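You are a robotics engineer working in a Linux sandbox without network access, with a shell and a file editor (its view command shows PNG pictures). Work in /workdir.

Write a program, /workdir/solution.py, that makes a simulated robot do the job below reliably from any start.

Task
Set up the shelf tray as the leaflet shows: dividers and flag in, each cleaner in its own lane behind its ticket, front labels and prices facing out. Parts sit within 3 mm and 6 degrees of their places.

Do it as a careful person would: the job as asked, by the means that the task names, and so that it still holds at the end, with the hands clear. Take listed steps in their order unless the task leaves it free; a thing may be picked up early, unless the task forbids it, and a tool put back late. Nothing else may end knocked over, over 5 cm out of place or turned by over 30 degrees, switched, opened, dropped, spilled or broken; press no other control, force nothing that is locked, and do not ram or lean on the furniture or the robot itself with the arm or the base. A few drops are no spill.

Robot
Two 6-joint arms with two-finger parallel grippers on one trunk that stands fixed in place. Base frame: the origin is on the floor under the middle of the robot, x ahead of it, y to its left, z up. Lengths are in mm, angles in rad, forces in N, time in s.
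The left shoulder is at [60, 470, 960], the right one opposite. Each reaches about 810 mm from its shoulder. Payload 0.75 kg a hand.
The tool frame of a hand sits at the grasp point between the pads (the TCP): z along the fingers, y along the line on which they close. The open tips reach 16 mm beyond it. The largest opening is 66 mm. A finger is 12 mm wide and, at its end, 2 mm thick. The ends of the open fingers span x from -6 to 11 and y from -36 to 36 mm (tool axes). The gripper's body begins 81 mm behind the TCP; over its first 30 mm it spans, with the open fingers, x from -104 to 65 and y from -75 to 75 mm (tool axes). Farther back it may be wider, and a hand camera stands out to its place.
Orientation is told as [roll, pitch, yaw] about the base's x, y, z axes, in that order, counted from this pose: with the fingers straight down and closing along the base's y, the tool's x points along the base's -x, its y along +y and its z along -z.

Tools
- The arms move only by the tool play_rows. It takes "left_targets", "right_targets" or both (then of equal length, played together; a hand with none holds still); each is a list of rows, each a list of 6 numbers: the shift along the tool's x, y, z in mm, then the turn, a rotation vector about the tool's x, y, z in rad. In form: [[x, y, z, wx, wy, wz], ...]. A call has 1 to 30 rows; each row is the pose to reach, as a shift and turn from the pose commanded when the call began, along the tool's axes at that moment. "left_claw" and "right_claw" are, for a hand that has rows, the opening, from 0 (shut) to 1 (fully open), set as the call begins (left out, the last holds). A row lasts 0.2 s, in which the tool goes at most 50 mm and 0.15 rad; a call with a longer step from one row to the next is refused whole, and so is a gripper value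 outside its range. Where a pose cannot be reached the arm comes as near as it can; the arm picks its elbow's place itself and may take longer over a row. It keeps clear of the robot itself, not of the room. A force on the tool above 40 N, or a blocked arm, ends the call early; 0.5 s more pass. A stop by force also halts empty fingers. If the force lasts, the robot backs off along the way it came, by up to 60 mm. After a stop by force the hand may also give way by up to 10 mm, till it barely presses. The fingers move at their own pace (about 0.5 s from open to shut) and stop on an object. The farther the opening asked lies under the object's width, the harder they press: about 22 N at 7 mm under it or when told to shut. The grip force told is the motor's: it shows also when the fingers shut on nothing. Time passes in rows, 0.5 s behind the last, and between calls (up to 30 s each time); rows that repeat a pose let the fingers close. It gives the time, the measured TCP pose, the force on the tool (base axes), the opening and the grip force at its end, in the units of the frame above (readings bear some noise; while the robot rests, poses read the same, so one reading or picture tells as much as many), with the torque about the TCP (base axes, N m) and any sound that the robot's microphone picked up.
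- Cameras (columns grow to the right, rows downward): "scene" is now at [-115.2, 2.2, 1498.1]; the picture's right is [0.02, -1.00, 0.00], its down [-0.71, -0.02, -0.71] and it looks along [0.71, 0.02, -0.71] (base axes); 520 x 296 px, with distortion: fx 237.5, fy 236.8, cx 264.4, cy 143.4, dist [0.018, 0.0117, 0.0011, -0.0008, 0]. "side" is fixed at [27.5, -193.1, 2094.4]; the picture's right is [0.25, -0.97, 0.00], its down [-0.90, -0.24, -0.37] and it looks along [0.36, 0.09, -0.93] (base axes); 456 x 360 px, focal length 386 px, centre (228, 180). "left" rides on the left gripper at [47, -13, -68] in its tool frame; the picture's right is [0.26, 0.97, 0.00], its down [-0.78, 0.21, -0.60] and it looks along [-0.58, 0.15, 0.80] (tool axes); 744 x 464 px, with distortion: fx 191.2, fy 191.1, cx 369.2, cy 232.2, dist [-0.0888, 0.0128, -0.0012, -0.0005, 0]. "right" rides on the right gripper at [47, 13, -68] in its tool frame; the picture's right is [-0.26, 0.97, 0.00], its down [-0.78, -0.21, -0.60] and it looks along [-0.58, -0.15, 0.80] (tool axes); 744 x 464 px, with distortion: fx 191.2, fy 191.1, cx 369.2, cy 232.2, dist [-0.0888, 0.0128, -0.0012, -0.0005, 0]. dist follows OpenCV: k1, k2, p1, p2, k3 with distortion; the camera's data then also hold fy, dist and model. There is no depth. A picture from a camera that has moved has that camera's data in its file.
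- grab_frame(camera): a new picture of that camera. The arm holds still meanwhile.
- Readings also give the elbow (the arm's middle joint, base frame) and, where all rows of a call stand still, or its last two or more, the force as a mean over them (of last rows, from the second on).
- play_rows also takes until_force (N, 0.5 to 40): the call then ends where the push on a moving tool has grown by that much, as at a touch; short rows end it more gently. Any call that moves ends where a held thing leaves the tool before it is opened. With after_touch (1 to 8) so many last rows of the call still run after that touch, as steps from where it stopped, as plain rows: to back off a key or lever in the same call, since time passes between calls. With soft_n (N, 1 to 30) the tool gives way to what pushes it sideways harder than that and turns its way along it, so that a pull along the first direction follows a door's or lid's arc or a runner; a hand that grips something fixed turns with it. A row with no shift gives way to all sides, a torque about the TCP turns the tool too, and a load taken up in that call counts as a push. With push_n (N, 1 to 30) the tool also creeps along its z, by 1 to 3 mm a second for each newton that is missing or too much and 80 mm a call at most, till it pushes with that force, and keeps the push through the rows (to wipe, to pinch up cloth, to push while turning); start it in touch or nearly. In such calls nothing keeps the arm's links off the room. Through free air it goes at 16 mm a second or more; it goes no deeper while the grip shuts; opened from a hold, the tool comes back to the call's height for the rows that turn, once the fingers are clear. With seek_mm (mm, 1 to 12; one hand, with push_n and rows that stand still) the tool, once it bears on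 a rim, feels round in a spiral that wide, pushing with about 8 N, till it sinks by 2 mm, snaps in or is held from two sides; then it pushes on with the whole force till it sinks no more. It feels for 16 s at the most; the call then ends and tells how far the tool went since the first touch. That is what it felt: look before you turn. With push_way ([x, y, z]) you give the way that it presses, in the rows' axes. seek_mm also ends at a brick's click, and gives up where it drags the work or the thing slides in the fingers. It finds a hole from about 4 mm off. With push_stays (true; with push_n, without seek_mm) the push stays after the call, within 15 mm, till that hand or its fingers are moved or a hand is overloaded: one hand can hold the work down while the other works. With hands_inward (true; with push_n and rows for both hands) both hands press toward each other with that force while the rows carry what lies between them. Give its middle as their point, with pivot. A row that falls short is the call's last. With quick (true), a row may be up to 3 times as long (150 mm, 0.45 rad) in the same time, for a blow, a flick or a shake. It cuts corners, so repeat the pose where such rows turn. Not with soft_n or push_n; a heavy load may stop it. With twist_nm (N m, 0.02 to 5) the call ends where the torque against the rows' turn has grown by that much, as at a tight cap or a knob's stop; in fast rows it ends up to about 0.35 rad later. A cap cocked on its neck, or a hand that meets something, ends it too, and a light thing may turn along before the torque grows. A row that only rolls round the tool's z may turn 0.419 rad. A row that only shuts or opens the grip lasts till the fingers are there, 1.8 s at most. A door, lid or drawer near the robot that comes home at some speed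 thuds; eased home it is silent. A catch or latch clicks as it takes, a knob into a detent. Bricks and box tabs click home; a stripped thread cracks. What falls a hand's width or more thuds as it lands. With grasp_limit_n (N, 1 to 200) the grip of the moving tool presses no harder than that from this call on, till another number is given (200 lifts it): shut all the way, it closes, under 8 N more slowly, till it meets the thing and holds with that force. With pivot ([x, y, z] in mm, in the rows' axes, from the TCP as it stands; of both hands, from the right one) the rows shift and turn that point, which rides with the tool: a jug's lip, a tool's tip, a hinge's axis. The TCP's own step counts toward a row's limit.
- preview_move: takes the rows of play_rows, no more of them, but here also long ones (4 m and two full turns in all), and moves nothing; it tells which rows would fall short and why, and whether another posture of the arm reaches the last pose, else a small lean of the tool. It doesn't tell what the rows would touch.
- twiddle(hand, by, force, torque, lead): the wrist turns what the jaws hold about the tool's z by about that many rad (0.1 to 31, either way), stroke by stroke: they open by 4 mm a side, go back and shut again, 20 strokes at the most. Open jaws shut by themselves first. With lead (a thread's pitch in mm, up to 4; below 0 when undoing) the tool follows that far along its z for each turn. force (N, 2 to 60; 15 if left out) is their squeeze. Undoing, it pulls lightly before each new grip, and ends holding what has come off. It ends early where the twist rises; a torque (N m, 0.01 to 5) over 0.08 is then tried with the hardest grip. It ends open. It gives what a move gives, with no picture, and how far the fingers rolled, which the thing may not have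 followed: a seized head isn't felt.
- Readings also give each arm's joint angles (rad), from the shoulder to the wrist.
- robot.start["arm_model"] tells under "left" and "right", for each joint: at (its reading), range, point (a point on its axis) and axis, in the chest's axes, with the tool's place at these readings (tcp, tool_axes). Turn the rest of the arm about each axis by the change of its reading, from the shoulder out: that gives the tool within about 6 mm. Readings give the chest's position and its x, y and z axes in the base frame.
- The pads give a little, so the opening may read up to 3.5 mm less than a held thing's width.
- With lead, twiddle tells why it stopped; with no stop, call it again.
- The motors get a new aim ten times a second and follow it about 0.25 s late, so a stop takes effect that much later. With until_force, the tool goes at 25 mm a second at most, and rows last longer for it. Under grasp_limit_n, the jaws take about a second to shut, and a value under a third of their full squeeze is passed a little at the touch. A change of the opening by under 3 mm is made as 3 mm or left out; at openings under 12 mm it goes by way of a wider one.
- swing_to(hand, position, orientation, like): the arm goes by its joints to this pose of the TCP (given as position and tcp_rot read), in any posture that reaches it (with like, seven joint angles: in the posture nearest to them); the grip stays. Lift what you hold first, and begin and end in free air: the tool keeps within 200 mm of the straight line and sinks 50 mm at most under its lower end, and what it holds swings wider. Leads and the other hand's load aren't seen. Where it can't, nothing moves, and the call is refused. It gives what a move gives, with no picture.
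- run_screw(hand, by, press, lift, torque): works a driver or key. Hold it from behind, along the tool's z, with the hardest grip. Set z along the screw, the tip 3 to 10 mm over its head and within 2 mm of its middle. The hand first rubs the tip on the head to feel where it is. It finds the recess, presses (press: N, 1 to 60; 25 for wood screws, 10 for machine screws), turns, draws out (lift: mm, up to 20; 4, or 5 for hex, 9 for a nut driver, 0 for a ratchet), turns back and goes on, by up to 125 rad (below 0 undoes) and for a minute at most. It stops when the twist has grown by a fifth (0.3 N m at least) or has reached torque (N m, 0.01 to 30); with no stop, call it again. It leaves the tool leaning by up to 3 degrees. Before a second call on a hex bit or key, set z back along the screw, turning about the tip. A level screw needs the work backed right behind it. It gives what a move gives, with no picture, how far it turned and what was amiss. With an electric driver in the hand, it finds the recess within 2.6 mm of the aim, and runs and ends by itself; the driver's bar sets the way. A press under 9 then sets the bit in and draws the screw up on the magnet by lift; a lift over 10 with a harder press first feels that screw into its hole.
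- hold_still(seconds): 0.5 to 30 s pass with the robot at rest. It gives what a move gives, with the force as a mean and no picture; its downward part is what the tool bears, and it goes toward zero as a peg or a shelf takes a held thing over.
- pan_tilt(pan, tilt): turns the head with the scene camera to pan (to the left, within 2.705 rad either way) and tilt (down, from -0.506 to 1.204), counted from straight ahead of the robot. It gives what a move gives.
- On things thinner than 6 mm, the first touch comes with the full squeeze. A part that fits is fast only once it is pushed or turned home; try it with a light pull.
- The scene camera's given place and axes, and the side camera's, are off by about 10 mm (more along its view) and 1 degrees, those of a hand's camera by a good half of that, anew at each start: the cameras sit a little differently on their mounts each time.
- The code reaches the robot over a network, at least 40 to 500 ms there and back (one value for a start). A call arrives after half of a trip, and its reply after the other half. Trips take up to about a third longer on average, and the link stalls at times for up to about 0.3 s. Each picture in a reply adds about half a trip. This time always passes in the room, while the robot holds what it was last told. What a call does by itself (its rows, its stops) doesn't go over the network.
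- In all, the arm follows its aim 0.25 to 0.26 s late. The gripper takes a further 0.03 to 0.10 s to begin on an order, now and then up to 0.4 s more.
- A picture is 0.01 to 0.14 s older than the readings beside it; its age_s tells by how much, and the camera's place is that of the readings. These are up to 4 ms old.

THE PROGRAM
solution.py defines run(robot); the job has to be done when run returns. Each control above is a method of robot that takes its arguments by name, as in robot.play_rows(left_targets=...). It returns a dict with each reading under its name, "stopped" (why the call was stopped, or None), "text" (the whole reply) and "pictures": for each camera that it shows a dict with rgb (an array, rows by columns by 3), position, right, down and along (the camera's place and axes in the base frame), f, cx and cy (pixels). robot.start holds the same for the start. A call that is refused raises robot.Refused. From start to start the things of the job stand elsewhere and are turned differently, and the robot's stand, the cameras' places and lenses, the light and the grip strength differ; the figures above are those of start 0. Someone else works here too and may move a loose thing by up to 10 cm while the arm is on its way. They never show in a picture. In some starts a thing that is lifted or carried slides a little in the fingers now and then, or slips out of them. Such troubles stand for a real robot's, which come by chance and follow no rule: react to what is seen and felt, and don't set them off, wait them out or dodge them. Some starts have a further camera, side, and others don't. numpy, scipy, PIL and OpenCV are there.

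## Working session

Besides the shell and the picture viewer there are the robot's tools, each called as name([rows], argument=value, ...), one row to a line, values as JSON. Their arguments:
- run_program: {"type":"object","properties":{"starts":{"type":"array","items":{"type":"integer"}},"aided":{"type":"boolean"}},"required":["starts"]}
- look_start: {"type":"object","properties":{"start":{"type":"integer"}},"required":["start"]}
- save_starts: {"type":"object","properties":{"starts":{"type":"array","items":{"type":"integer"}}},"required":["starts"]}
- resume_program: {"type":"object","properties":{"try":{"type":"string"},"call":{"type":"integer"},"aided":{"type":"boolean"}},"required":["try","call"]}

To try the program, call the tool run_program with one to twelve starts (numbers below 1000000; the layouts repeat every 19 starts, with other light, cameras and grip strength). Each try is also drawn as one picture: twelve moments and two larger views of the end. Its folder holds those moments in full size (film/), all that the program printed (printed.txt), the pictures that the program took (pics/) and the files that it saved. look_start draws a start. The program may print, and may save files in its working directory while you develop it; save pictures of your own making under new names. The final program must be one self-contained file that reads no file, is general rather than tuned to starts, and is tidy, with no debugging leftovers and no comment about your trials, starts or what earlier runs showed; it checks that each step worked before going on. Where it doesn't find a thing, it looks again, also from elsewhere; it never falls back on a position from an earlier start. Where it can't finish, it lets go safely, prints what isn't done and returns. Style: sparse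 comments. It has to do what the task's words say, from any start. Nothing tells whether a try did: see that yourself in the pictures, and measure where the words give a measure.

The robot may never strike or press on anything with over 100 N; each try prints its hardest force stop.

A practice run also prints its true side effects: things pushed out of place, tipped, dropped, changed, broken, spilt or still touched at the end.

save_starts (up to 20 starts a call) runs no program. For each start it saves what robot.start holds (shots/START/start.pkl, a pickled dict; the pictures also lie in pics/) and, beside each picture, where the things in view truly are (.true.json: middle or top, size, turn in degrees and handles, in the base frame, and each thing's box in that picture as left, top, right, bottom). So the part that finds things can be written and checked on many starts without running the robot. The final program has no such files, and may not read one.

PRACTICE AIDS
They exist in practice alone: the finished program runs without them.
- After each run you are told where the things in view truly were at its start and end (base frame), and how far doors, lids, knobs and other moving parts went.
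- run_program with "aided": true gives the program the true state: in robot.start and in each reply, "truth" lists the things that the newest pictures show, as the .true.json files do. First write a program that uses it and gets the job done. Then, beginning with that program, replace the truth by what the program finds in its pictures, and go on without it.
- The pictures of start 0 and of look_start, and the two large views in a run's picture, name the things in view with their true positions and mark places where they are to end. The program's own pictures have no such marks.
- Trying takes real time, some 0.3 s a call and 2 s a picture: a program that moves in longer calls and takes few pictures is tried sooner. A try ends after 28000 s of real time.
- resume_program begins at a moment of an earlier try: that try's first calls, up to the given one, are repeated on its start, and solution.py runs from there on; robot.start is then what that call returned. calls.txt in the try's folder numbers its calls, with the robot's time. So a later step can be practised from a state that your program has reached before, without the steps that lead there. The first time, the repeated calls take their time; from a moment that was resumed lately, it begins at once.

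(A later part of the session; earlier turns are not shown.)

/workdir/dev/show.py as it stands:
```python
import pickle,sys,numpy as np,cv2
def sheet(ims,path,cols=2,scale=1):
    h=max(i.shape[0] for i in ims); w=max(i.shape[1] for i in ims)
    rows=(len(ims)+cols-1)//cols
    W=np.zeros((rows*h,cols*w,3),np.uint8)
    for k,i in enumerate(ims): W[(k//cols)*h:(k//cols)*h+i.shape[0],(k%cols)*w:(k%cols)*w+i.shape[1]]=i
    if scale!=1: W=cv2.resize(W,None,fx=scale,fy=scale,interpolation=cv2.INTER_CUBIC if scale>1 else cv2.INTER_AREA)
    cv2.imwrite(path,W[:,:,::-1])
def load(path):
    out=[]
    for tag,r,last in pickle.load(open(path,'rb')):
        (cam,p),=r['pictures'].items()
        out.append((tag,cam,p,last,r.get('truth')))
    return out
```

```bash
cd /workdir && cat src/i_*.py src/j_*.py
```

```text
# ---------------------------------------------------------------- planning

HOME = {'left': frame((225, 520, 1210), attitude(rad(10), rad(25))), 'right': frame((225, -520, 1210), attitude(rad(-10), rad(25)))}
HOP = 5.


class Place:
    def __init__(self, anchor, T, cost=0.):
        self.anchor, self.T, self.cost = anchor, T, cost

    def pose(self, height=0.):
        return shifted(self.anchor.pose() @ self.T, height * UP)


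class Planner(World):
    def rise(self, part, anchor):
        """How far above its place a part is clear of what stands round it."""
        return 48 if anchor is self.carton else part.depth + (10 if part.kind == 'bottle' else 24)

    def effort(self, arm, part, places, grasps, bows):
        """Cost of holding a part at each place by each grasp, and the wrist's roll there."""
        poses = np.array([place.pose() for place in places])
        T = poses[:, None] @ grasps
        rises = np.array([self.rise(part, place.anchor) for place in places])[:, None, None] * UP
        Q = [arm.angles(shifted(T, d), bows) for d in (0, rises, part.away(grasps) @ np.swapaxes(poses[:, :3, :3], 1, 2))]
        free = np.min([slack(q) for q in Q], 0)
        free[np.abs(Q[1] - Q[0]).max(-1) > 1.2] = -1
        cost, points = np.full(free.shape, np.inf), np.vstack([HAND_SKIN, finger_skin(part.opening)])
        for row, q, left in zip(cost, Q[0], free):
            gap = self.room(part).clearance(arm, q[left > 0], points)
            row[left > 0] = np.where(gap > 3, (np.maximum(.35 - left[left > 0], 0) / .17) ** 2 + (np.maximum(20 - gap, 0) / 7) ** 2, np.inf)
        return cost, Q[0][..., 5]

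    def stands(self, part):
        """Free places where a part can wait for another grasp."""
        others = [body for body in self.known if body is not part]
        if part.kind != 'bottle':
            spots = {'divider': [(0, y) for y in SLOTS], 'ticket': [(POCKET_X, y) for y in LANES], 'flag': []}[part.kind]
            places = [Place(self.tray, upright(x, y, FLOOR_Z)) for x, y in spots]
            return [place for place in places if all(norm(place.pose()[:3, 3] - body.pose()[:3, 3]) > 20
                                                     for body in others if body is not self.tray)]
        spots = [(self.tray, x, y, FLOOR_Z) for x in (-31, -12) for y in LANES]
        spots += [(self.carton, x, y, 4) for x in (-35, 0) for y in (110, 55, 0, -55, -110)]
        found, skin = [], part.skin[part.skin[:, 2] > 9]
        for anchor, x, y, z in spots:
            places = [Place(anchor, upright(x, y, z, yaw)) for yaw in rad(np.arange(0, 360, 30))]
            P = put(np.array([place.pose(8) for place in places]), skin).reshape(-1, 3)
            gaps = np.min([body.shape.distance(put(inv(body.pose()), P), 14) for body in others], 0).reshape(12, -1).min(1)
            for place, gap in zip(places, gaps):
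                place.cost = ((14 - gap) / 6) ** 2
            found.append([place for place, gap in zip(places, gaps) if gap > 4.5])
        boxed = sorted(found[8:], key=lambda places: -sum(4 - place.cost for place in places))
        return sum(found[:8] + boxed[:2], [])

    def hops(self, part, start, end):
        """Cost of each move from the start places to the end places by each grasp."""
        swing = np.abs(start[1][:, None] - end[1]) * (part.grasps[:, 2, 2] > -.99)
        return np.where(swing < 2.9, start[0][:, None] + end[0] + part.costs + HOP, np.inf)

    def plan(self, part, goal):
        """The arm, the grasp and the place of the next move, and the cost that remains from each place."""
        here = [self.effort(arm, part, [Place(part.parent, part.state)], part.grasps, part.bows) for arm in self.arms]
        for places in ([goal], None):
            places = places or [goal] + self.stands(part)
            there = [self.effort(arm, part, places, part.grasps, part.bows) for arm in self.arms]
            between = np.min([self.hops(part, each, each).min(-1) for each in there], 0)
            left, own = np.r_[0, np.full(len(places) - 1, np.inf)], np.array([place.cost for place in places])
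            for _ in range(3):
                left[1:] = ((between + left).min(1) + own)[1:]
            total = np.array([self.hops(part, a, b)[0] for a, b in zip(here, there)]) + left[:, None]
            if total.min() < 2.4 * HOP:
                break
        if not np.isfinite(total.min()):
            raise Stuck('no grasp reaches both the part and its place')
        a, p, g = np.unravel_index(total.argmin(), total.shape)
        return self.arms[a], g, places[p], dict(zip(places, left))

    def choose(self, arm, part, place, left):
        """The best place for a part as it really sits in the hand."""
        grasp = inv(part.state)[None]
        if self.effort(arm, part, [place], grasp, arm.bow)[0].min() < 14:
            return place
        places = list(left) + (self.stands(part) if len(left) == 1 else [])
        costs = self.effort(arm, part, places, grasp, arm.bow)[0][:, 0] + [min(left.get(each, 20), 40) for each in places]
        return places[costs.argmin()] if np.isfinite(costs.min()) else place

    def viewpoint(self, arm, targets, hidden, others, distance, tilt, used=(), azimuth=None):
        """A free tool pose from which the hand camera sees many of the target points; None if there is none."""
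        a, t, r, d = (x.ravel() for x in np.meshgrid(np.arange(-120, 121, 15), (5, 20, 35, 50, 65, 80), (0, 180),
                                                      distance * np.array([.8, 1, 1.25, 1.6, 2.1])))
        R, middle = attitude(rad(a), rad(t), rad(r)), targets.mean(0)
        sight = R @ unit(np.array([-.17, 0, 1]))
        eyes = middle - d[:, None] * sight
        T = frame(eyes - R @ arm.camera.state[:3, 3], R)
        Q = arm.angles(T, 1)
        i = np.flatnonzero(slack(Q) > .1)
        gap = self.room().clearance(arm, Q[i], np.vstack([HAND_SKIN, finger_skin(OPEN)]), others)
        i, gap = i[gap > 22], gap[gap > 22]
        if not len(i):
            return None
        rays = unit(eyes[i, None] - targets)
        clear = self.room(hidden).gaps(targets[:, None] + rays[:, :, None] * np.arange(10, 130, 4.)[:, None]).min(-1) > 0
        for centres, radii in others[:1]:
            to = centres - targets[:, None]
            along = np.clip(np.einsum('ntk,tbk->ntb', rays, to), 0, d[i, None, None])
            clear &= (norm(to - along[..., None] * rays[:, :, None]) > .6 * radii).all(-1)
        score = (4 * clear.mean(1) - 2 * np.abs(np.log(d[i] / distance)) - ((t[i] - tilt) / 35) ** 2 - r[i] / 150
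                 - np.maximum(40 - gap, 0) / 30 - .12 * norm(Q[i] - arm.q) - (a[i] / 130) ** 2)
        if azimuth is not None:
            score -= ((a[i] - azimuth) / 30) ** 2
        for pose in used:
            score -= 3 * np.exp(-(norm(T[i, :3, 3] - pose[:3, 3]) / 90) ** 2)
        return T[i[score.argmax()]]


# ---------------------------------------------------------------- the job

class Job(Planner):
    def go(self, arm, T, opening=None, bow=1):
        """Takes the tool to T round all that is known; the other arm makes way if need be."""
        other = self.other(arm)
        points = [HAND_SKIN, finger_skin(opening or arm.gap)] + ([put(arm.held.state, arm.held.skin)] if arm.held else [])
        for attempt in range(3):
            Q = route(arm, T, arm.bow if arm.held else bow, self.room(), np.vstack(points), [other.balls(other.q)])
            if Q is not None:
                if arm.follow(Q, 22 if arm.held else 36, **({arm.side + '_claw': opening / OPEN} if opening else {})):
                    return True
            elif attempt or other.held or T is HOME[arm.side] or not self.go(other, HOME[other.side]):
                break
        return False

    def see(self, arm, *bodies):
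        shot = self.shoot(arm)
        return shot, [self.match(shot, body) for body in bodies]

    def view(self, arm, targets, hidden, distance, tilt, used, azimuth=None, others=()):
        """Takes a hand camera to a good place to look from, other than those used already."""
        other = self.other(arm)
        for _ in range(3):
            T = self.viewpoint(arm, targets, hidden, list(others) + [other.balls(other.q)], distance, tilt, used, azimuth)
            if T is None:
                break
            used.append(T)
            if self.go(arm, T, OPEN):
                return True
        return False

    # ---- finding things

    def overview(self, anchors):
        """Finds the tray, the holder or the carton with the head camera, turning the head if one is missing."""
        for pan, tilt in ((0, .8), (.3, .75), (-.3, .75), (0, 1.), (0, .6)):
            self.robot.pan_tilt(pan=pan, tilt=tilt)
            shot = self.shoot()
            for body in [body for body in (self.tray, self.holder, self.carton) if body not in anchors and body in self.known]:
                self.match(shot, body)
            for body in list(anchors):
                areas = [np.array([430, y, TABLE_Z]) for y in {self.tray: (50, -330, 450), self.holder: (450, 50, -330),
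                                                                self.carton: (-330, 50, 450)}[body]]
                if any(self.hunt([shot], body, None, middle, (210, 300)) for middle in areas):
                    anchors.remove(body)
            if not anchors:
                return
        raise Stuck('the ' + anchors[0].name + ' is not to be seen')

    def tour(self, arm, stops):
        """Pictures from some (point, half sizes, distance, tilt, azimuth); the first time they also give the mount."""
        shots, used = [], []
        for middle, size, distance, tilt, azimuth in stops:
            if self.view(arm, middle + np.array(list(itertools.product(*[(-s, s) for s in size]))), None, distance, tilt, used, azimuth):
                shots.append(self.shoot(arm))
        arm.calibrated = arm.calibrated or self.calibrate(arm, shots)
        for shot in shots:
            for body in (self.tray, self.holder if arm is self.left else self.carton):
                self.match(shot, body)
        return shots

    def survey(self):
        unknown = self.bar(frame((0, 0, TABLE_Z)), (250, 800), (-800, 800), 200)
        for arm in self.arms:
            arm.rest()
            if not self.go(arm, HOME[arm.side], OPEN):
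                raise Stuck('an arm cannot leave its starting place')
        self.overview([self.tray, self.holder, self.carton])
        self.barred.remove(unknown)
        load = self.bar(self.carton.pose(), (-90, 90), (-175, 175), 195)
        self.keep_out()
        tray, holder, carton = (put(body.pose(), p) for body, p in (
            (self.tray, (0, 0, 45)), (self.holder, (-70, -80, 85)), (self.carton, (0, 0, 110))))
        for turn_ in (0, 25, -25):
            shots = self.tour(self.left, [(holder, (30, 60, 5), 250, 30, -15 + turn_), (tray, (50, 90, 5), 260, 35, -40 + turn_),
                                          (holder, (30, 60, 5), 200, 55, turn_)])
            if self.left.calibrated and self.name_tickets(shots):
                break
        else:
            raise Stuck('the tickets cannot be told apart')
        self.go(self.left, HOME['left'])
        for turn_ in (0, 20, -20):
            shots = self.tour(self.right, [(tray, (50, 90, 5), 260, 35, 40 + turn_)] + [
                (carton, (40, 110, 5), 270, tilt, azimuth + turn_) for tilt, azimuth in ((15, 45), (12, 0), (15, -45), (45, 5))])
            for part in self.bottles[::2] + self.bottles[1::2]:
                if part not in self.known:
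                    self.hunt(shots[1:], part, self.carton, put(self.carton.pose(), (0, 0, 4)), (110, 200), 5)
            if self.right.calibrated and all(part in self.known for part in self.bottles):
                self.barred.remove(load)
                self.keep_out()
                return
        raise Stuck('not all cleaners are to be seen')

    def keep_out(self):
        """Bars the space behind the holder, the tray and the carton, where the leaflet and the shelf are."""
        self.barred = [body for body in self.barred if body.shape.low[0] < 0]
        self.bar(self.holder.pose(), (44, 300), (-300, 220), 320)
        self.bar(self.carton.pose(), (94, 300), (-330, -30), 300)
        self.bar(self.tray.pose(), (100, 215), (-400, 400), 40)
        self.bar(self.tray.pose(), (215, 500), (-900, 900), 500)

    def name_tickets(self, shots):
        """Tells the tickets by their colours and puts them in the order of the lanes."""
        rim = np.array([(-2, y, z) for y in (-28.7, 28.7) for z in range(22, 48, 4)] + [(x, y, z) for y in range(-24, 25, 6) for x, z in ((-2, 48), (-2, 18.5), (0, 50))], float)
        costs = []
        for part in self.tickets:
            P, tones = put(part.pose(), rim), []
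            for shot in shots:
                uv = shot.pixel(P)
                seen = shot.inside(uv) & (shot.cast(P)[1] == shot.bodies.index(part))
                tones += list(tone(shot.read(uv[None])[0])[seen])
            if len(tones) < 15:
                return False
            costs.append(np.mean(np.minimum(unlike(np.array(tones)[:, None], tone(np.float32(list(TICKETS.values())))), 4), 0))
        orders = sorted(itertools.permutations(range(4)), key=lambda order: sum(costs[k][n] for n, k in enumerate(order)))
        self.tickets = [self.tickets[k] for k in orders[0]]
        for part, (name, colour) in zip(self.tickets, TICKETS.items()):
            part.name, part.shape = name + ' ticket', Shape(ticket_pieces(colour))
        return True

    def find(self, part):
        """Looks for a part from several sides, and for what it stands in, until its pose is confirmed."""
        anchor, used, shots = part.parent, [], []
        arm = min(self.arms, key=lambda arm: norm(part.pose()[:2, 3] - SHOULDER[arm.side][:2]))
        for attempt in range(5):
            targets = put(part.pose(), part.skin[::len(part.skin) // 20])
            if not self.view(arm, targets, part, 230 + 25 * attempt, (40, 20, 55)[attempt % 3], used):
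                arm = self.other(arm)
                continue
            shot, (based, found) = self.see(arm, anchor, part)
            if not based and not found:
                anchor.loosen(spread((6, 6, 0), (0, 0, 2)))
                if not self.match(shot, anchor):
                    for each in self.arms:
                        self.go(each, HOME[each.side])
                    self.overview([anchor])
                    shots = []
                    continue
            shots = [shot] + shots[:3]
            if not found:
                part.loosen(spread((4, 4, 1), (1, 1, 6)))
                found = self.match(shot, part) or part.kind == 'bottle' and len(shots) > 1 and self.hunt(
                    shots, part, anchor, part.pose()[:3, 3], (125, 125))
            if found and (part.kind != 'bottle' or self.face(shot, part) or attempt > 0):
                return
        raise Stuck('it is not to be seen')

    # ---- handling

    def post(self, arm, part, place, grasp, bow, used):
        """Takes the free hand to where it can watch a part being set down."""
        rise = self.rise(part, place.anchor)
        poses = [place.pose(0), place.pose(rise)] + ([] if arm.held else [part.pose(), shifted(part.pose(), rise * UP)])
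        others = [arm.balls(q) for q in arm.angles(np.array(poses) @ grasp, bow) if np.isfinite(q).all()]
        others += [(put(T, part.balls[:, :3]), part.balls[:, 3]) for T in poses]
        low = part.skin[part.skin[:, 2] < 110]
        targets = put(place.pose(12 if part.kind == 'bottle' else part.depth + 4), low[::len(low) // 24])
        return self.view(self.other(arm), targets, part, 215 if part.kind == 'bottle' else 185, 45, used, None, others)

    def pick(self, arm, part, grasp, bow):
        """Takes hold of a part and lifts it clear. False if it is not where it was believed or is not caught."""
        def tool(share):
            return part.pose() @ shifted(grasp, share * part.away(grasp))

        def miss():
            return (inv(tool(0)) @ arm.pose() @ np.r_[PINCH, 1])[:3] - PINCH

        anchor = part.parent
        if not self.go(arm, tool(1), part.opening, bow):
            return False
        part.loosen(spread((1, 1, 0), (0, 0, 1.5)) if part.kind == 'bottle' else SEATED)
        if not self.see(arm, anchor, part)[1][1]:
            return False
        for share in (.75, .3, .08):
            arm.glide(tool(share), 12)
        self.see(arm, anchor, part)
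        for _ in range(4):
            arm.glide(tool(0))
            if (np.abs(miss()) < (1.5, .7, 1.5)).all():
                break
        if norm(miss()) < 5:
            arm.grip(0)
        if abs(arm.gap - part.width) > (1.6 if part.width < 4 else 5):
            arm.grip(part.opening)
            arm.glide(tool(1), 12)
            return False
        doubt = np.sqrt(part.doubt(anchor)[5, 5])
        part.reset(arm, inv(grasp), spread((1.2, .5, 1.2), (1, 1.5, 1)), grasp @ frame(PINCH))
        part.loosen(np.r_[0, 0, 0, 0, 0, doubt])
        arm.held = part
        arm.fade(150)
        start = arm.pose()
        for height in (8, self.rise(part, anchor)):
            arm.glide(shifted(start, height * UP), 9, touching=True)
        anchor.loosen(spread((1.5, 1.5, 0), (0, 0, .6)) * (1 if anchor is self.holder else .3))
        return True

    def holds(self, arm):
        return arm.gap > .45 * arm.held.width

    def inspect(self, arm, part, anchor):
        """Measures a held part and its destination with both hand cameras. True if both were seen."""
        pinch, seen = inv(part.state) @ frame(PINCH), np.zeros(2, bool)
        part.loosen(spread((1.5, .2, 1.5), (.4, 2, .4)), pinch)
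        for camera in (self.other(arm), arm) if part.kind in ('bottle', 'flag') else (arm, self.other(arm)):
            shot, found = self.see(camera, anchor, part)
            if found[1] is False and not seen[1]:
                part.loosen(spread((4, .5, 4), (1.5, 8, 1.5)), pinch)
                found[1] = self.match(shot, part)
            seen |= np.array(found, bool)
            if part.kind == 'bottle' and found[1]:
                self.face(shot, part)
                if all(found):
                    break
        return seen.all()

    def lower(self, arm, part, place):
        """Sets a hovering part into its place. False, with the part hovering again, if it does not go home."""
        def down(height, speed=8, touching=False, aside=0.):
            return arm.glide(place.pose(height) @ frame((aside, 0, 0)) @ inv(part.state), speed, touching)

        def miss():
            return put(inv(place.pose()) @ part.pose(), part.foot) - part.foot

        def steer(height, within):
            for k in range(4):
                down(height - .4 * k, aside=short)
                if (np.abs(miss()[:, :2] - (short, 0)) < within).all():
                    break

        bottle_, rise = part.kind == 'bottle', self.rise(part, place.anchor)
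        mouth, short = 0 if bottle_ else part.depth, -3.5 * (part.kind == 'divider') * np.cos(heading(place.T))
        if bottle_:
            steer(rise - 3, 2.5)
            down(rise / 2, 12)
        for attempt in range(3):
            steer(mouth + 9, 2)
            if not self.inspect(arm, part, place.anchor) or not self.holds(arm):
                break
            steer(mouth + 4.5, (2, .8) if short else .9)
            if not bottle_:
                down(mouth - 3, 4, True, short)
                down(mouth - 8, 4, True, short)
                if miss()[:, 2].min() > mouth - 3:
                    continue
            if short:
                down(mouth - 9, 4, True, -.5 * short)
                down(8, 4, True, -.3 * short)
            for press in (2, 7):
                down(-press, 5, True)
                seen = self.inspect(arm, part, place.anchor)
                if not seen or miss()[:, 2].min() < 2:
                    break
            lateral, heights = norm(miss()[:, :2]).max(), miss()[:, 2]
            if seen and heights.min() < 2.5 and heights.max() < 7 and lateral < (1.6 + .5 * attempt if bottle_ else 3):
                return True
            down(mouth + 7, 6, True)
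        down(rise, 10, True)
        return False

    def release(self, arm, part, place):
        grasp = inv(part.state)
        arm.grip(part.opening)
        arm.held = None
        arm.fade(150)
        part.pass_to(place.anchor)
        place.anchor.loosen(spread((.4, .4, 0), (0, 0, .15)))
        x, y, _ = part.state[:3, 3]
        part.reset(place.anchor, upright(x, y, place.T[2, 3], heading(part.state)),
                   spread((1.2, 1.2, .2), (.15, .15, 2)) if part.kind == 'bottle' else spread((.8, .8, 1.5), 1.2))
        start = arm.pose()
        for share in (.3, 1):
            arm.glide(shifted(start, share * place.pose()[:3, :3] @ part.away(grasp)), 10, True)
        seen = [self.see(camera, place.anchor, part)[1][1] for camera in (self.other(arm), arm)]
        if not any(seen):
            self.find(part)
        if part.kind != 'bottle' and self.sits(part, place):
            part.pin(place.T, SEATED)

    def carry(self, arm, part, place, left, used):
        """Takes a held part to a place and sets it down there."""
        for attempt in range(5):
            arrived = self.go(arm, place.pose(self.rise(part, place.anchor)) @ inv(part.state))
            if not self.holds(arm):
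                raise Stuck('it slipped out of the hand')
            seen = self.inspect(arm, part, place.anchor)
            best = self.choose(arm, part, place, left)
            if arrived and seen and best is place and self.lower(arm, part, place):
                return self.release(arm, part, place)
            if not seen and attempt % 2:
                self.go(self.other(arm), HOME[self.other(arm).side])
                self.overview([place.anchor])
            place = best
            self.post(arm, part, place, inv(part.state), arm.bow, used)
        raise Stuck('it does not go into its place')

    def sits(self, part, place):
        error = np.abs(unstep(inv(place.pose()) @ part.pose() @ frame((0, 0, 0))))
        return part.parent is place.anchor and norm(error[:3]) < 2 and norm(error[3:]) < rad(3.5)

    def bring(self, part, goal):
        if part.kind == 'bottle' and not self.sure(part):
            self.find(part)
        for _ in range(9):
            arm, k, place, left = self.plan(part, goal)
            used = []
            self.post(arm, part, place, part.grasps[k], part.bows[k], used)
            if self.pick(arm, part, part.grasps[k], part.bows[k]):
                self.carry(arm, part, place, left, used)
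                if self.sits(part, goal):
                    return
            else:
                part.costs[k] += 2
                self.find(part)
        raise Stuck('it does not stay in its place')

    def steps(self):
        """Each part with its place, in the leaflet's order; within a step, the far places first."""
        for part, y in zip(self.dividers[::-1], SLOTS[::-1]):
            yield part, Place(self.tray, upright(0, y, FLOOR_Z))
        for part, y in zip(self.tickets[::-1], LANES[::-1]):
            yield part, Place(self.tray, upright(POCKET_X, y, FLOOR_Z))
        yield self.flag, Place(self.tray, upright(SOCKET_X, 0, FLOOR_Z))
        waiting = list(self.bottles)
        for row in (0, 1):
            for (name, kind), y in zip(CLEANERS.items(), LANES):
                part = min((part for part in waiting if part.name == name), key=lambda part: part.pose()[0, 3])
                waiting.remove(part)
                yield part, Place(self.tray, upright(kind['places'][row], y, FLOOR_Z))


def run(robot):
    job, undone = Job(robot), []
    try:
        job.survey()
        for part, goal in job.steps():
            try:
                job.bring(part, goal)
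            except Stuck as why:
                undone.append(f'{part.name}: {why}')
                break
    except Stuck as why:
        undone.append(f'everything: {why}')
    for arm in job.arms:
        job.go(arm, HOME[arm.side])
    print('Not done: ' + '; '.join(undone) if undone else 'The tray is set up.')
```

```bash
cd /workdir && cat dev/trace.py dev/fake.py dev/score.py dev/replay.py dev/pics.py dev/t.sh tmp/dryall.sh; ls runs tmp
```

```text
# ================================================================ development trace
import pickle as _pk, time as _time, traceback as _tb
np.set_printoptions(precision=1, suppress=True, linewidth=200)
_F = open('trace.txt', 'w')
class _S: calls = 0; pics = 0; truth = None; t = 0; job = None; log = []; snaps = []; force = 0
def say(*a): print(f'[{_S.calls} p{_S.pics} {_S.t:.0f}s]', *a, file=_F, flush=True)
class Spy:
    def __init__(s, robot): s.r, s.start, s.Refused = robot, robot.start, robot.Refused; _S.truth = robot.start.get('truth')
    def __getattr__(s, name):
        def call(**a):
            rep = getattr(s.r, name)(**a); _S.calls += 1; _S.t = rep.get('time_s', _S.t)
            if rep.get('truth'): _S.truth = rep['truth']
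            _S.log.append((name, a, {k: v for k, v in rep.items() if k != 'text'}))
            odd = {k: v for k, v in rep.items() if k in ('heard',) or 'reach' in k or k == 'stopped' and v}
            if odd: say('   !!', odd)
            return rep
        return call
def _d(T): z = T[:3, 2]; return f'{T[:3,3].round()} az{np.degrees(np.arctan2(z[1],z[0])):.0f} t{np.degrees(np.arccos(np.clip(-z[2],-1,1))):.0f}{"u" if T[2,0]<1e-6 else "T"}'
def _off(A, B): d = unstep(inv(A) @ B); return np.r_[d[:3], np.degrees(d[3:])].round(1)
def _true(b):
    key = dict(tray='tray', divider='divider', flag='flag').get(b.name, b.name.split()[0])
    c = [t for t in _S.truth or [] if key in t['name']]
    if not c or b.name in ('holder', 'carton'): return ''
    m = put(b.pose(), b.shape.middle); t = min(c, key=lambda t: norm(t['centre'] - m))
    return f"true-bel {np.r_[t['centre'][:2] - put(b.pose(), b.shape.middle * (0, 0, 1))[:2], t['foot_top_z'][0] - b.pose()[2, 3], np.degrees(wrap(rad(t['yaw'] + 90) - heading(b.pose())))]}"
def _sd(b, o): s = np.sqrt(np.abs(np.diag(b.doubt(o)))); return np.r_[s[:3], np.degrees(s[3:])]
def _snap(j):
    N = j.belief.nodes; ix = lambda n: None if n is None else N.index(n)
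    return dict(states=j.belief.save(), P=j.belief.P.copy(), parents=[ix(n.parent) for n in N], known=[ix(n) for n in j.known], tickets=[ix(n) for n in j.tickets],
                names=[getattr(n, 'name', None) for n in N], arms=[dict(q=a.q, gap=a.gap, bow=a.bow, aim=a.aim, held=ix(a.held), sag=a.sag, play=a.play) for a in j.arms],
                facing=[b.facing.copy() for b in j.bottles], call=_S.calls)
def _wrap(cls, name, after=None, before=None):
    f = getattr(cls, name)
    def g(s, *a, **k):
        if before: before(s, *a, **k)
        r = f(s, *a, **k)
        if after: after(s, r, *a, **k)
        return r
    setattr(cls, name, g)
def _shot(s, r, arm=None):
    r.n, r.who = _S.pics, arm.side[0].upper() if arm else 'S'; _S.pics += 1
    _S.snaps.append({**_snap(s), 'lens': s.belief.nodes.index(r.camera), 'who': r.who, 'log': len(_S.log) - 1})
_wrap(World, 'shoot', _shot)
_fit = fit
def fit(shot, node, bodies=None, need=.5, fewest=14):
    was = inv(shot.camera.pose()) @ node.pose(); q = _fit(shot, node, bodies, need, fewest)
    if not getattr(_S, 'quiet', 0):
        say(f"    fit {getattr(shot,'who','')}{getattr(shot,'n','')} {getattr(node,'name','mount')} q={q if q is None else round(q,2)}", 'FAIL' if q is not None and q < need else '', _off(was, inv(shot.camera.pose()) @ node.pose()) if q else '')
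    return q
def _hb(s, *a, **k): _S.quiet = 1
def _ha(s, r, shots, body, *a, **k): _S.quiet = 0; say('  hunt', body.name, r, body.pose()[:3, 3], round(np.degrees(heading(body.pose()))), _true(body))
_wrap(World, 'hunt', _ha, _hb)
_wrap(World, 'face', lambda s, r, shot, p: getattr(_S, 'quiet', 0) or say('    face', p.name, r, p.facing.argmax(), p.facing.max().round(1)))
_wrap(Job, 'go', lambda s, r, arm, T, *a, **k: say('  go', arm.side, _d(T), 'ok' if r else 'NOGO', _off(T, arm.pose()), 'bow', arm.bow))
_wrap(Job, 'view', lambda s, r, arm, *a, **k: r or say('  NOVIEW'))
_wrap(Job, 'plan', lambda s, r, part, goal: say('PLAN', part.name, r[0].side, _d(part.pose() @ part.grasps[r[1]]), '>', _d(r[2].pose() @ part.grasps[r[1]]), 'goal' if r[2] is goal else f'stand {r[2].anchor.name} {r[2].T[:2,3]}', _true(part), '| tray', _true(s.tray)))
_wrap(Job, 'pick', lambda s, r, arm, part, *a: say(' pick', r, 'gap', arm.gap))
_wrap(Arm, 'grip', lambda s, r, o: say('   grip', s.side, o, '->', s.gap))
def _ins(s, r, arm, part, anchor):
    p = _S.place; say('   inspect', r, 'vs place', _off(p.pose(), part.pose()), 'sd', _sd(part, anchor), 'gap', arm.gap, _true(part), '| tray', _true(s.tray))
_wrap(Job, 'inspect', _ins)
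_wrap(Job, 'carry', None, lambda s, arm, part, place, *a: setattr(_S, 'place', place))
_wrap(Job, 'lower', lambda s, r, *a: say(' lower', r), lambda s, arm, part, place: setattr(_S, 'place', place))
_wrap(Job, 'release', lambda s, r, arm, part, place: say(' RELEASED', part.name, _off(place.pose(), part.pose()), _true(part), '| tray', _true(s.tray)))
_wrap(Job, 'find', None, lambda s, part: say(' FIND', part.name))
_wrap(Job, 'overview', None, lambda s, a: say(' OVERVIEW', [b.name for b in a]))
_wrap(Job, 'name_tickets', lambda s, r, shots: say('  tickets', r, [t.state[:2, 3].round() for t in s.tickets]))
def _gl(s, r, T, speed=8, touching=False):
    rep = _S.log[-1][2]
    say('     glide', s.side[0], '' if r else 'SHORT', T[:3, 3], 'miss', s.pose()[:3, 3] - T[:3, 3], _off(T, s.pose())[3:], 'F', np.array(rep.get(s.side + '_wrist_force', [0.])), 'T' * touching)
_wrap(Arm, 'glide', _gl)
_init = Job.__init__
def _new(s, robot): _init(s, robot); _S.job = s
Job.__init__ = _new
_run = run
def run(robot):
    t0 = _time.process_time()
    try:
        _run(Spy(robot))
    except Exception:
        say(_tb.format_exc()); print(_tb.format_exc()[-600:])
    finally:
        j = _S.job
        say('END cpu', round(_time.process_time() - t0), [(a.side, np.degrees(a.state[:6]), a.state[6:9], (inv(a.mount) @ a.camera.state)[:3, 3], np.degrees(a.play)) for a in j.arms])
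        _pk.dump(dict(start=robot.start, log=_S.log, snaps=_S.snaps), open('log.pkl', 'wb'))
# kinematic stand-in: no pictures, perception = truth; checks the planner on all layouts
exec(open('/workdir/dev/w.py').read())
class Fake:
    def __init__(s,k):
        s.start=pickle.load(open(f'/workdir/shots/{k}/start.pkl','rb')); s.T={a:reading(s.start,a) for a in ('left','right')}; s.gap=dict(left=66,right=66); s.calls=s.rows=s.pics=0; s.bow=dict(left=1,right=1)
    def play_rows(s,**a):
        s.calls+=1
        for side in s.T:
            if side+'_targets' in a:
                R=np.array(a[side+'_targets']); assert len(R)<=30; s.rows+=len(R); P=[np.eye(4)]+[step(r) for r in R]
                for x,y in zip(P,P[1:]):
                    d=unstep(inv(x)@y); assert norm(d[:3])<=50 and norm(d[3:])<=.15,d
                s.T[side]=s.T[side]@P[-1]
                if side+'_claw' in a: s.gap[side]=max(66*a[side+'_claw'],s.width)
        r=dict(stopped=None)
        for side,T in s.T.items():
            M=T[:3,:3]@DOWN; r[side+'_position']=T[:3,3]; r[side+'_tcp_rot']=[np.arctan2(M[2,1],M[2,2]),-np.arcsin(M[2,0]),np.arctan2(M[1,0],M[0,0])]; r[side+'_finger_gap']=s.gap[side]; r[side+'_joint angles']=[s.bow[side]]*7
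        return r
    def pan_tilt(s,**a): pass
_send=Arm.send
def send(s,aims,**o): s.robot.bow[s.side]=np.sign(aims[-1,4]); return _send(s,aims,**o)
Arm.send=send
def desc(G): z=G[:3,2]; return f'az{np.degrees(np.arctan2(z[1],z[0])):.0f} t{np.degrees(np.arccos(np.clip(-z[2],-1,1))):.0f}{"u" if G[2,0]<1e-6 else "T"}'
class Dry(Job):
    def shoot(s,arm=None): s.robot.pics+=1
    def match(s,shot,body): return True
    def calibrate(s,arm,shots): return True
    def face(s,shot,part): return True
    def sure(s,part): return True
    def hunt(s,shots,body,parent,middle,reach,count=6):
        tr,ho,ca,bots=s.truth
        if body in s.bottles: body.reset(s.carton,inv(ca)@[T for n,T in bots if n==body.name][s.bottles.index(body)%2],SEATED)
        else: body.reset(None,dict(tray=tr,holder=ho,carton=ca)[body.name],SEATED)
        s.known+=[b for b in s.group(body) if b not in s.known]; return True
    def name_tickets(s,shots):
        s.tickets=[s.tickets[TICKET_SEATS.index(SEAT[c])] for c in TICKETS]
        for t,c in zip(s.tickets,TICKETS): t.name=c
        return True
    def plan(s,part,goal):
        r=Job.plan(s,part,goal); arm,k,place,left=r; s.robot.width=part.width; G=part.grasps[k]
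        c=[s.effort(arm,part,[p],G[None],part.bows[k])[0].min() for p in (Place(part.parent,part.state),place)]
        s.out.append(f"{part.name[:4]}:{arm.side[0].upper()} {desc(part.pose()@G)}>{desc(place.pose()@G)}"+('' if place is goal else f'@{place.anchor.name[0]}{place.T[1,3]:.0f}')+f' {c[0]:.0f},{c[1]:.0f}'+' FLIP'*int(part.bows[k]<0)); s.hops_+=1
        return r
    def go(s,arm,T,opening=None,bow=1):
        r=Job.go(s,arm,T,opening,bow)
        if not r: s.out.append(f'NOGO-{arm.side}{T[:3,3].round()}')
        return r
    def view(s,arm,targets,*a,**k):
        r=Job.view(s,arm,targets,*a,**k)
        if VERB: s.out.append(f'<{desc(arm.pose())} d{norm(arm.camera.pose()[:3,3]-targets.mean(0)):.0f}>')
        if not r: s.out.append('NOVIEW')
        return r
VERB='v' in sys.argv
def layout(k):
    if k<19: return truths(k)
    g=np.random.default_rng(k); x,y=g.uniform(365,510),g.uniform(-15,125)
    J=lambda dx,dy: upright(x+dx+g.uniform(-20,20),y+dy+g.uniform(-20,20),876,rad(g.uniform(-9,9)))
    tr,ho,ca=J(0,0),J(28,437),J(8,-395); j=ca@inv(CART)
    return tr,ho,ca,[(list(CLEANERS)[n],j@upright(x,y,4,rad(a))) for n,x,y,a in PACK]
def dry(k,truth=None):
    truth=layout(k); t0=time.time(); r=Fake(k%19); r.width=0; j=Dry(r); j.truth=truth or truths(k); j.out=[]; j.hops_=0
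    for a in j.arms: a.play[:]=rad(.15)
    try:
        j.survey()
        for part,goal in j.steps(): j.bring(part,goal)
        res='ok'
    except Stuck as e: res=f'STUCK {e}'
    print(k,res,'tray',j.truth[0][:2,3],f'hops {j.hops_} calls {r.calls} rows {r.rows} pics {r.pics} {time.time()-t0:.0f}s'); 
    if 'q' not in sys.argv or res!='ok' or any('NO' in o for o in j.out): print('   ',' | '.join(j.out),flush=True)
if __name__=='__main__':
    for k in eval(sys.argv[1]): dry(k)
import sys,glob,re,pickle,os
import numpy as np
L=(121.3,43.2,-43.7,-129.)
G={'divider':[(0,y,921) for y in (79.2,7.2,-95)],'teal':[(-80.6,L[0],913)],'yellow':[(-80.6,L[1],913)],'purple':[(-80.6,L[2],913)],'green':[(-80.6,L[3],913)],'flag':[(82,0,1005)],
   'toilet':[(21,L[0],967),(-34,L[0],967)],'bathroom':[(20.5,L[1],978),(-34.5,L[1],978)],'floor':[(24,L[2],981),(-33,L[2],981)],'bleach':[(30.5,L[3],964),(-30,L[3],964)]}
def score(T):
    t=[x for x in T if 'tray' in x['name']][0]; a=np.radians(t['yaw']+90); R=np.array([[np.cos(a),np.sin(a)],[-np.sin(a),np.cos(a)]]); out=[]
    for x in T:
        k=[k for k in G if k in x['name']]
        if not k: continue
        p=np.r_[R@(np.array(x['centre'][:2])-t['centre'][:2]),x['centre'][2]]; g=min(G[k[0]],key=lambda g:np.linalg.norm(p-g)); e=p-g; y=(x['yaw']-t['yaw']+180)%360-180
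        bad=np.linalg.norm(e)>2.6 or abs(y)>4 or x.get('tilt',0)>3
        out.append((bad,f"{k[0][:4]}{'B' if g[0]>10 else 'F' if -40<g[0]<0 else ''}({e[0]:.0f},{e[1]:.0f},{e[2]:.0f};{y:.0f})"+'!!'*int(bad)))
    return out
if __name__=='__main__':
  for d in sorted(glob.glob(f'/workdir/runs/{sys.argv[1]}*')):
    s=open(d+'/trace.txt').read(); c=lambda p:len(re.findall(p,s))
    print(os.path.basename(d),s.strip().split('\n')[-1][:34],{k:c(p) for k,p in dict(hops='PLAN',pickF='pick False',lowerF='lower False',inspF='inspect False',find='FIND',nogo='NOGO',noview='NOVIEW',fitF='FAIL',short='SHORT',odd='!!',over='OVERVIEW').items() if c(p)})
    m=re.search(r'TRUTH (.*)',s)
    T=eval(m.group(1)) if m else next((r['truth'] for n,a,r in pickle.load(open(d+'/log.pkl','rb'))['log'][::-1] if r.get('truth')),None)
    if T: print('   ',' '.join(o for b,o in score(T) if b or len(sys.argv)>2))
exec(open('/workdir/dev/lab.py').read())
class Rob:
    class Refused(Exception): pass
    def __init__(s,start): s.start=start
class Run:
    def __init__(s,name):
        s.name=name; s.d=pickle.load(open(f'/workdir/runs/{name}/log.pkl','rb')); s.job=Job(Rob(s.d['start'])); s.snaps=s.d['snaps']; s.log=s.d['log']
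    def truth(s,n):
        for k in range(s.snaps[n]['log'],-1,-1):
            if s.log[k][2].get('truth'): return s.log[k][2]['truth']
    def shot(s,n):
        j,sn=s.job,s.snaps[n]; N=j.belief.nodes
        j.belief.load(sn['states']); j.belief.P=sn['P'].astype(float)
        for node,p,name in zip(N,sn['parents'],sn['names']):
            node.parent=None if p is None else N[p]
            if name and name!=node.name: node.name=name; node.shape=Shape(ticket_pieces(TICKETS.get(name.split()[0],WHITE)))
        j.known[:]=[N[i] for i in sn['known']]; j.tickets=[N[i] for i in sn['tickets']]
        for b,f in zip(j.bottles,sn['facing']): b.facing=f.copy()
        for a,v in zip(j.arms,sn['arms']):
            a.__dict__.update(v); a.held=None if v['held'] is None else N[v['held']]
        arm=dict(L=j.left,R=j.right,S=None)[sn['who']]; lens=N[sn['lens']]
        pic=s.log[sn['log']][2]['pictures'][arm.side if arm else 'scene']
        sh=Shot(pic,lens,j.known); sh.raw=pic['rgb']; sh.arm=arm
        for each in j.arms: sh.hands+=each.fingers(lens,inv(each.camera.state)) if each is arm else each.fingers(None,each.pose())+[Body(None,'hand',HAND,None,each.pose())]
        return sh
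    def true_of(s,n,part,anchor=None):
        """true pose of a part, carried over to the believed frame through the tray"""
        T=s.truth(n); key=part.name.split()[0]; tr=[t for t in T if 'tray' in t['name']]; c=[t for t in T if key in t['name']]
        if not tr or not c: return None
        A=s.job.tray.pose()@inv(true_pose(tr[0])); P=[A@true_pose(t) for t in c]; P=min(P,key=lambda P:norm(P[:3,3]-part.pose()[:3,3]))
        return P if norm(P[:3,3]-part.pose()[:3,3])<25 else None
def crop(im,sh,body,S=2,m=25):
    uv=sh.pixel(put(body.pose(),body.shape.corners)); uv=uv[uv[:,0]>-999]; a=np.maximum(uv.min(0)-m,0).astype(int); b=np.minimum(uv.max(0)+m,sh.size).astype(int)
    return im[a[1]*S:b[1]*S,a[0]*S:b[0]*S]
def tile(ims,path,H=420,W=1500):
    rows=[[]]
    for im in ims:
        k=min(H/im.shape[0],W/2/im.shape[1]); im=cv2.resize(im,None,fx=k,fy=k,interpolation=cv2.INTER_AREA); im=np.pad(im,((0,H+2-im.shape[0]),(0,3),(0,0)))
        if sum(x.shape[1] for x in rows[-1])+im.shape[1]>W: rows.append([])
        rows[-1].append(im)
    rows=[np.hstack(r) for r in rows]; w=max(r.shape[1] for r in rows)
    cv2.imwrite(path,np.vstack([np.pad(r,((0,0),(0,w-r.shape[1]),(0,0))) for r in rows])[...,::-1])
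class Set(Run):
    def __init__(s,name):
        s.items=pickle.load(open(f'/workdir/tmp/set_{name}.pkl','rb')); s.job=Job(Rob(s.items[0]['start'])); s.snaps={}; s.log={}; s.T={}
        for it in s.items: s.snaps[it['n']]=it['snap']; s.log[it['snap']['log']]=(0,0,dict(pictures=dict(left=it['pic'],right=it['pic']))); s.T[it['n']]=it['truth']
    def truth(s,n): return s.T[n]
    def __iter__(s):
        for it in s.items: sh=s.shot(it['n']); yield it['n'],sh,s.job.belief.nodes[it['b']]
# pics.py RUN:n,n:key ...   overlays after a fresh fit
exec(open('/workdir/dev/replay.py').read())
ims=[]; cache={}
for arg in sys.argv[1:]:
    name,ns,key=arg.split(':')
    if name not in cache: cache={name:Run(name)}
    r=cache[name]
    for n in eval(ns+','):
        sh=r.shot(n); j=r.job; c=[b for b in j.known if key.strip('!') in b.name]
        b=min(c,key=lambda b:min(norm(b.pose()[:2,3]-a.pose()[:2,3])-100*(a.held is b) for a in j.arms))
        anchor=j.tray if b.parent in j.arms else b.parent
        if anchor: j.match(sh,anchor)
        G=[p for p in j.group(b) if p in j.known]
        q=fit(sh,b,G,.2) if '!' not in key else None; print(name,n,r.snaps[n]['who'],b.name,q)
        ims.append(crop(overlay(sh,G,3),sh,b,3))
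tile(ims,'/workdir/tmp/a.png',int(os.environ.get('H',400)))
#!/bin/bash
# t.sh RUN FROM TO [grep -v pattern]
awk -v a=$2 -v b=$3 '{n=substr($1,2)+0} n>=a&&n<=b' /workdir/runs/$1/trace.txt | grep -Ev "${4:-XXXX}" | sed -E 's/ +/ /g; s/\[ /[/g; s/ [0-9]+s\]/]/; s/\. / /g; s/\.\]/]/g' | cut -c1-${W:-170}
cd /workdir; export OMP_NUM_THREADS=1
python3 dev/fake.py "${A:-range(0,10)}" v $@ > tmp/dryA.txt 2>&1 & python3 dev/fake.py "${B:-range(10,19)}" v $@ > tmp/dryB.txt 2>&1; wait
python3 - <<'F'
for f in 'AB':
    L=open(f'/workdir/tmp/dry{f}.txt').read().split('\n')
    for a,b in zip(L[::2],L[1::2]):
        print(a)
        w=b.split(' | ')
        bad=[i for i,x in enumerate(w) if 'NO' in x]
        if bad:
            i=bad[0]; j=max(k for k in range(i+1) if ':' in w[k] or k==0)
            print('     ',len(bad),' | '.join(w[j:i+2]))
        elif 'STUCK' in a: print('     ',' | '.join(x for x in w if ':' in x)[-300:])
F
runs:
002_start1
003_start0
004_start0
005_start5
006_start15
006_start17
007_start12
007_start5
007_start7
008_start5
008_start7
009_start0
009_start5
009_start7
010_start5
011_start0
011_start12
011_start5
011_start7

tmp:
a.png
armfit.py
b.png
bot.py
bot2.py
c.png
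calls.pkl
col.py
collect.py
d.png
dbg1.py
dbg2.py
dbg3.py
det1.py
det2.py
det3.py
det4.py
dry.py
dryA.txt
dryB.txt
dryall.sh
exp1.py
fing.pkl
fing3.py
fitE.py
fric.py
j_carton.png
j_holder.png
j_tray.png
joint.py
keep.py
lab1.py
lab2.py
lab3.py
lay.py
lay2.py
leaf45.npy
leaf46.npy
log.pkl
marks.py
meas.pkl
meas.py
o1.txt
o2.txt
old_label.py
only.py
plant.pkl
plant.py
plant2.py
plant3.py
plant4.py
poses2_bath.pkl
poses2_bleach.pkl
poses2_jug.pkl
poses2_toilet.pkl
poses_bath.pkl
poses_bleach.pkl
poses_jug.pkl
poses_toilet.pkl
r1.py
rows.py
run1.py
run2.py
run3.py
run4.py
run5.py
s_bath.png
s_bleach.png
s_jug.png
s_toilet.png
scene.py
set_011_start0.pkl
set_011_start12.pkl
set_011_start5.pkl
set_011_start7.pkl
sfm5.pkl
sharp.py
stiff.py
sw.py
t.py
tau.py
tex.pkl
tex.py
tex2.pkl
tex2.py
th2_bath.pkl
th2_bleach.pkl
th2_jug.pkl
th2_toilet.pkl
th_bath.pkl
th_bleach.pkl
th_jug.pkl
th_scene.pkl
th_toilet.pkl
th_tray4.pkl
tray4.py
tray_init.pkl
tray_ref.pkl
tray_th.pkl
tray_th3.pkl
tt.py
v1.py
v2.py
```

```bash
cd /workdir && ls runs/011_start7 runs/011_start7/film | head -40; cat dev/w.py dev/lab.py; cat tmp/plant4.py | head -60
```

```text
runs/011_start7:
calls.txt
film
film.png
log.pkl
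pics
printed.txt
solution.py
trace.txt

runs/011_start7/film:
00_0s.png
01_63s.png
02_96s.png
03_156s.png
04_222s.png
05_351s.png
06_495s.png
07_717s.png
08_838s.png
09_1036s.png
10_1211s.png
11_1448s.png
# truth helpers + model world for tests
exec(open('/workdir/dev/lab.py').read())
def things(i):
    out=[]
    for f in sorted(glob.glob(f'/workdir/shots/{i%19}/pics/*.true.json')):
        for t in json.load(open(f))['things']:
            if not any(t['name']==o['name'] and t['centre']==o['centre'] for o in out): out.append(t)
    return out
CART=upright(46.2,-32.1,0,rad(5))
PACK=[(1,-8,94,11),(2,0,0,0),(3,8,-90.6,75),(0,15.5,-166,-19),(0,78,97.2,177),(3,85.4,12.4,-35),(1,91.5,-58.2,85),(2,100.6,-145.3,12.4)]
SEAT=dict(teal=(-60,-61),yellow=(-105,10),purple=(-105,-61),green=(-60,10))
def truths(k):
    T=things(k); get=lambda n:[t for t in T if n in t['name']]
    f=get('flag')[0]; J=true_pose(min(get('jug'),key=lambda t:t['centre'][0]))@frame((0,0,-4))
    return true_pose(get('tray')[0]),upright(*f['centre'][:2],876,rad(f['yaw']+90)),J@CART,[(list(CLEANERS)[n],J@upright(x,y,4,rad(a))) for n,x,y,a in PACK]
def off(A,B):
    d=unstep(inv(A)@B); return np.r_[d[:3],np.degrees(d[3:])].round(1)
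import sys,os,pickle,json,glob,time
sys.path.insert(0,'/workdir/dev')
for _f in sorted(glob.glob('/workdir/src/[a-z]_*.py')): exec(compile(open(_f).read(),_f,'exec'))
from show import sheet,load
np.set_printoptions(precision=2,suppress=True,linewidth=180)
def canvas(shot,S=2): return cv2.resize((255*np.clip(shot.rgb/230.,0,1)**.8).astype(np.uint8),None,fx=S,fy=S,interpolation=cv2.INTER_CUBIC)
def dots(im,uv,col,S=2,r=14):
    for p in uv: cv2.circle(im,(int((p[0]+.5)*S*16-8),int((p[1]+.5)*S*16-8)),r,col,-1,cv2.LINE_AA,4)
    return im
def overlay(shot,bodies,S=2,im=None,pitch=3):
    im=canvas(shot,S) if im is None else im
    o=Outline(shot,bodies,pitch,5000)
    if len(o.P):
        r,t=o.match(shot,.7); g=(np.abs(r)<1)&(t>.3); dots(im,o.uv[g],(0,255,0),S); dots(im,o.uv[~g],(255,0,0),S)
    return im
def tool_of(r,side):
    a=r[side+'_tcp_rot']; return frame(r[side+'_position'],turn(2,a[2])@turn(1,a[1])@turn(0,a[0])@DOWN)
def true_pose(t): return upright(*t['centre'][:2],t['foot_top_z'][0],rad(t['yaw']+90))
def rays(sh,pitch=4.):
    u,v=np.meshgrid(np.arange(0,sh.size[0],pitch),np.arange(0,sh.size[1],pitch)); uv=np.c_[u.ravel(),v.ravel()].astype(float)
    xy=cv2.undistortPointsIter(uv[:,None],np.array([[sh.f[0],0,sh.centre[0]],[0,sh.f[1],sh.centre[1]],[0,0,1]]),sh.dist,None,None,(3,50,1e-6))[:,0]
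    return uv,put(sh.camera.pose(),np.c_[xy,np.ones(len(xy))]*100)
exec(open('/workdir/dev/ba.py').read())
exec(open('/workdir/dev/lab.py').read())
out=pickle.load(open('tmp/plant.pkl','rb')); f=lambda v:' '.join(f'{x:5.2f}' for x in v)
def lever(side,q):
    F=chain(side,q); e=np.array([np.cos(q[0]),np.sin(q[0]),0]); x=[(F[k][:3,3]-SHOULDER[side])@e/1000 for k in (2,3,6)]
    return x,F
ALL=[]
for name in out:
  for side in ('left','right'):
    R=[r for r in out[name] if r['side']==side]; D=[]
    for a,r in zip(R,R[1:]):
        if r['path'] is None or r['F'][2]>6: continue
        P=np.vstack([a['aim'],r['path']]); dq=np.degrees(r['q']-a['q']); 
        last=np.degrees(P[-1]-P[max(0,len(P)-7)])
        s=np.where((np.abs(dq)>.25)&(np.sign(last)==np.sign(dq))&(np.abs(last)>.2)&(np.sign(P[-1]-P[-3])==np.sign(dq)),np.sign(dq),0)
        (xe,xw,xt),F=lever(side,r['q']); load=float(18<r['gap']<26.5 and r['gap']!=22 and side and r['F'][2]<0 or 0)
        D.append(dict(s=s,lag=np.degrees(r['aim']-r['q']),x=(xe,xw,xt),q=r['q'],side=side,held=19.5<r['gap']<26.4 and not 21.7<r['gap']<22.3,name=name,i=r['i'],n=len(P)))
    line=name[4:]+side[0]
    for j in range(6):
        E=[d for d in D if d['s'][j] and not d['held']]; s=np.array([d['s'][j] for d in E]); y=np.array([d['lag'][j] for d in E]); x=np.array([d['x'] for d in E])
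        g={1:(x@[.8,.6,1])/1.2,2:((x[:,1]-x[:,0])*.6+x[:,2]-x[:,0])/.6,4:(x[:,2]-x[:,1])/.2}.get(j)
        A=np.c_[s,np.ones(len(s))] if g is None else np.c_[s,np.ones(len(s)),s*g,g]
        w=np.ones(len(y))
        for _ in range(5): c=np.linalg.lstsq(A*w[:,None],y*w,rcond=None)[0]; e=y-A@c; w=1/np.sqrt(1+(e/.3)**2)
        line+=f' |q{j+1} {f(c)} ({1.48*np.median(np.abs(e)):.2f})'
        for d,r in zip(E,e): d.setdefault('e',np.full(6,np.nan))[j]=r
    print(re.sub(' +',' ',line) if (re:=__import__('re')) else ''); ALL+=[d for d in D if 'e' in d]
E=np.array([d['e'] for d in ALL]); E[np.abs(E)>1]=np.nan
import numpy.ma as ma
print(np.array(ma.corrcoef(ma.masked_invalid(E).T)))
for j in range(6):
    k=[(a['e'][j],b['e'][j]) for a,b in zip(ALL,ALL[1:]) if b['i']==a['i']+1 and abs(a['e'][j])<1 and abs(b['e'][j])<1]; print(j,len(k),np.corrcoef(np.array(k).T)[0,1].round(2),end=' | ')
C=np.array([unstep(chain(d['side'],d['q'])[-1] @ np.eye(4)) *0+np.r_[chain(d['side'],d['q']+rad(d['e']))[-1][:3,3]-chain(d['side'],d['q'])[-1][:3,3],np.degrees(rotvec(chain(d['side'],d['q']+rad(d['e']))[-1][:3,:3]@chain(d['side'],d['q'])[-1][:3,:3].T))] for d in ALL if np.isfinite(d['e']).all()])
print(len(C),1.48*np.median(np.abs(C),0))
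```

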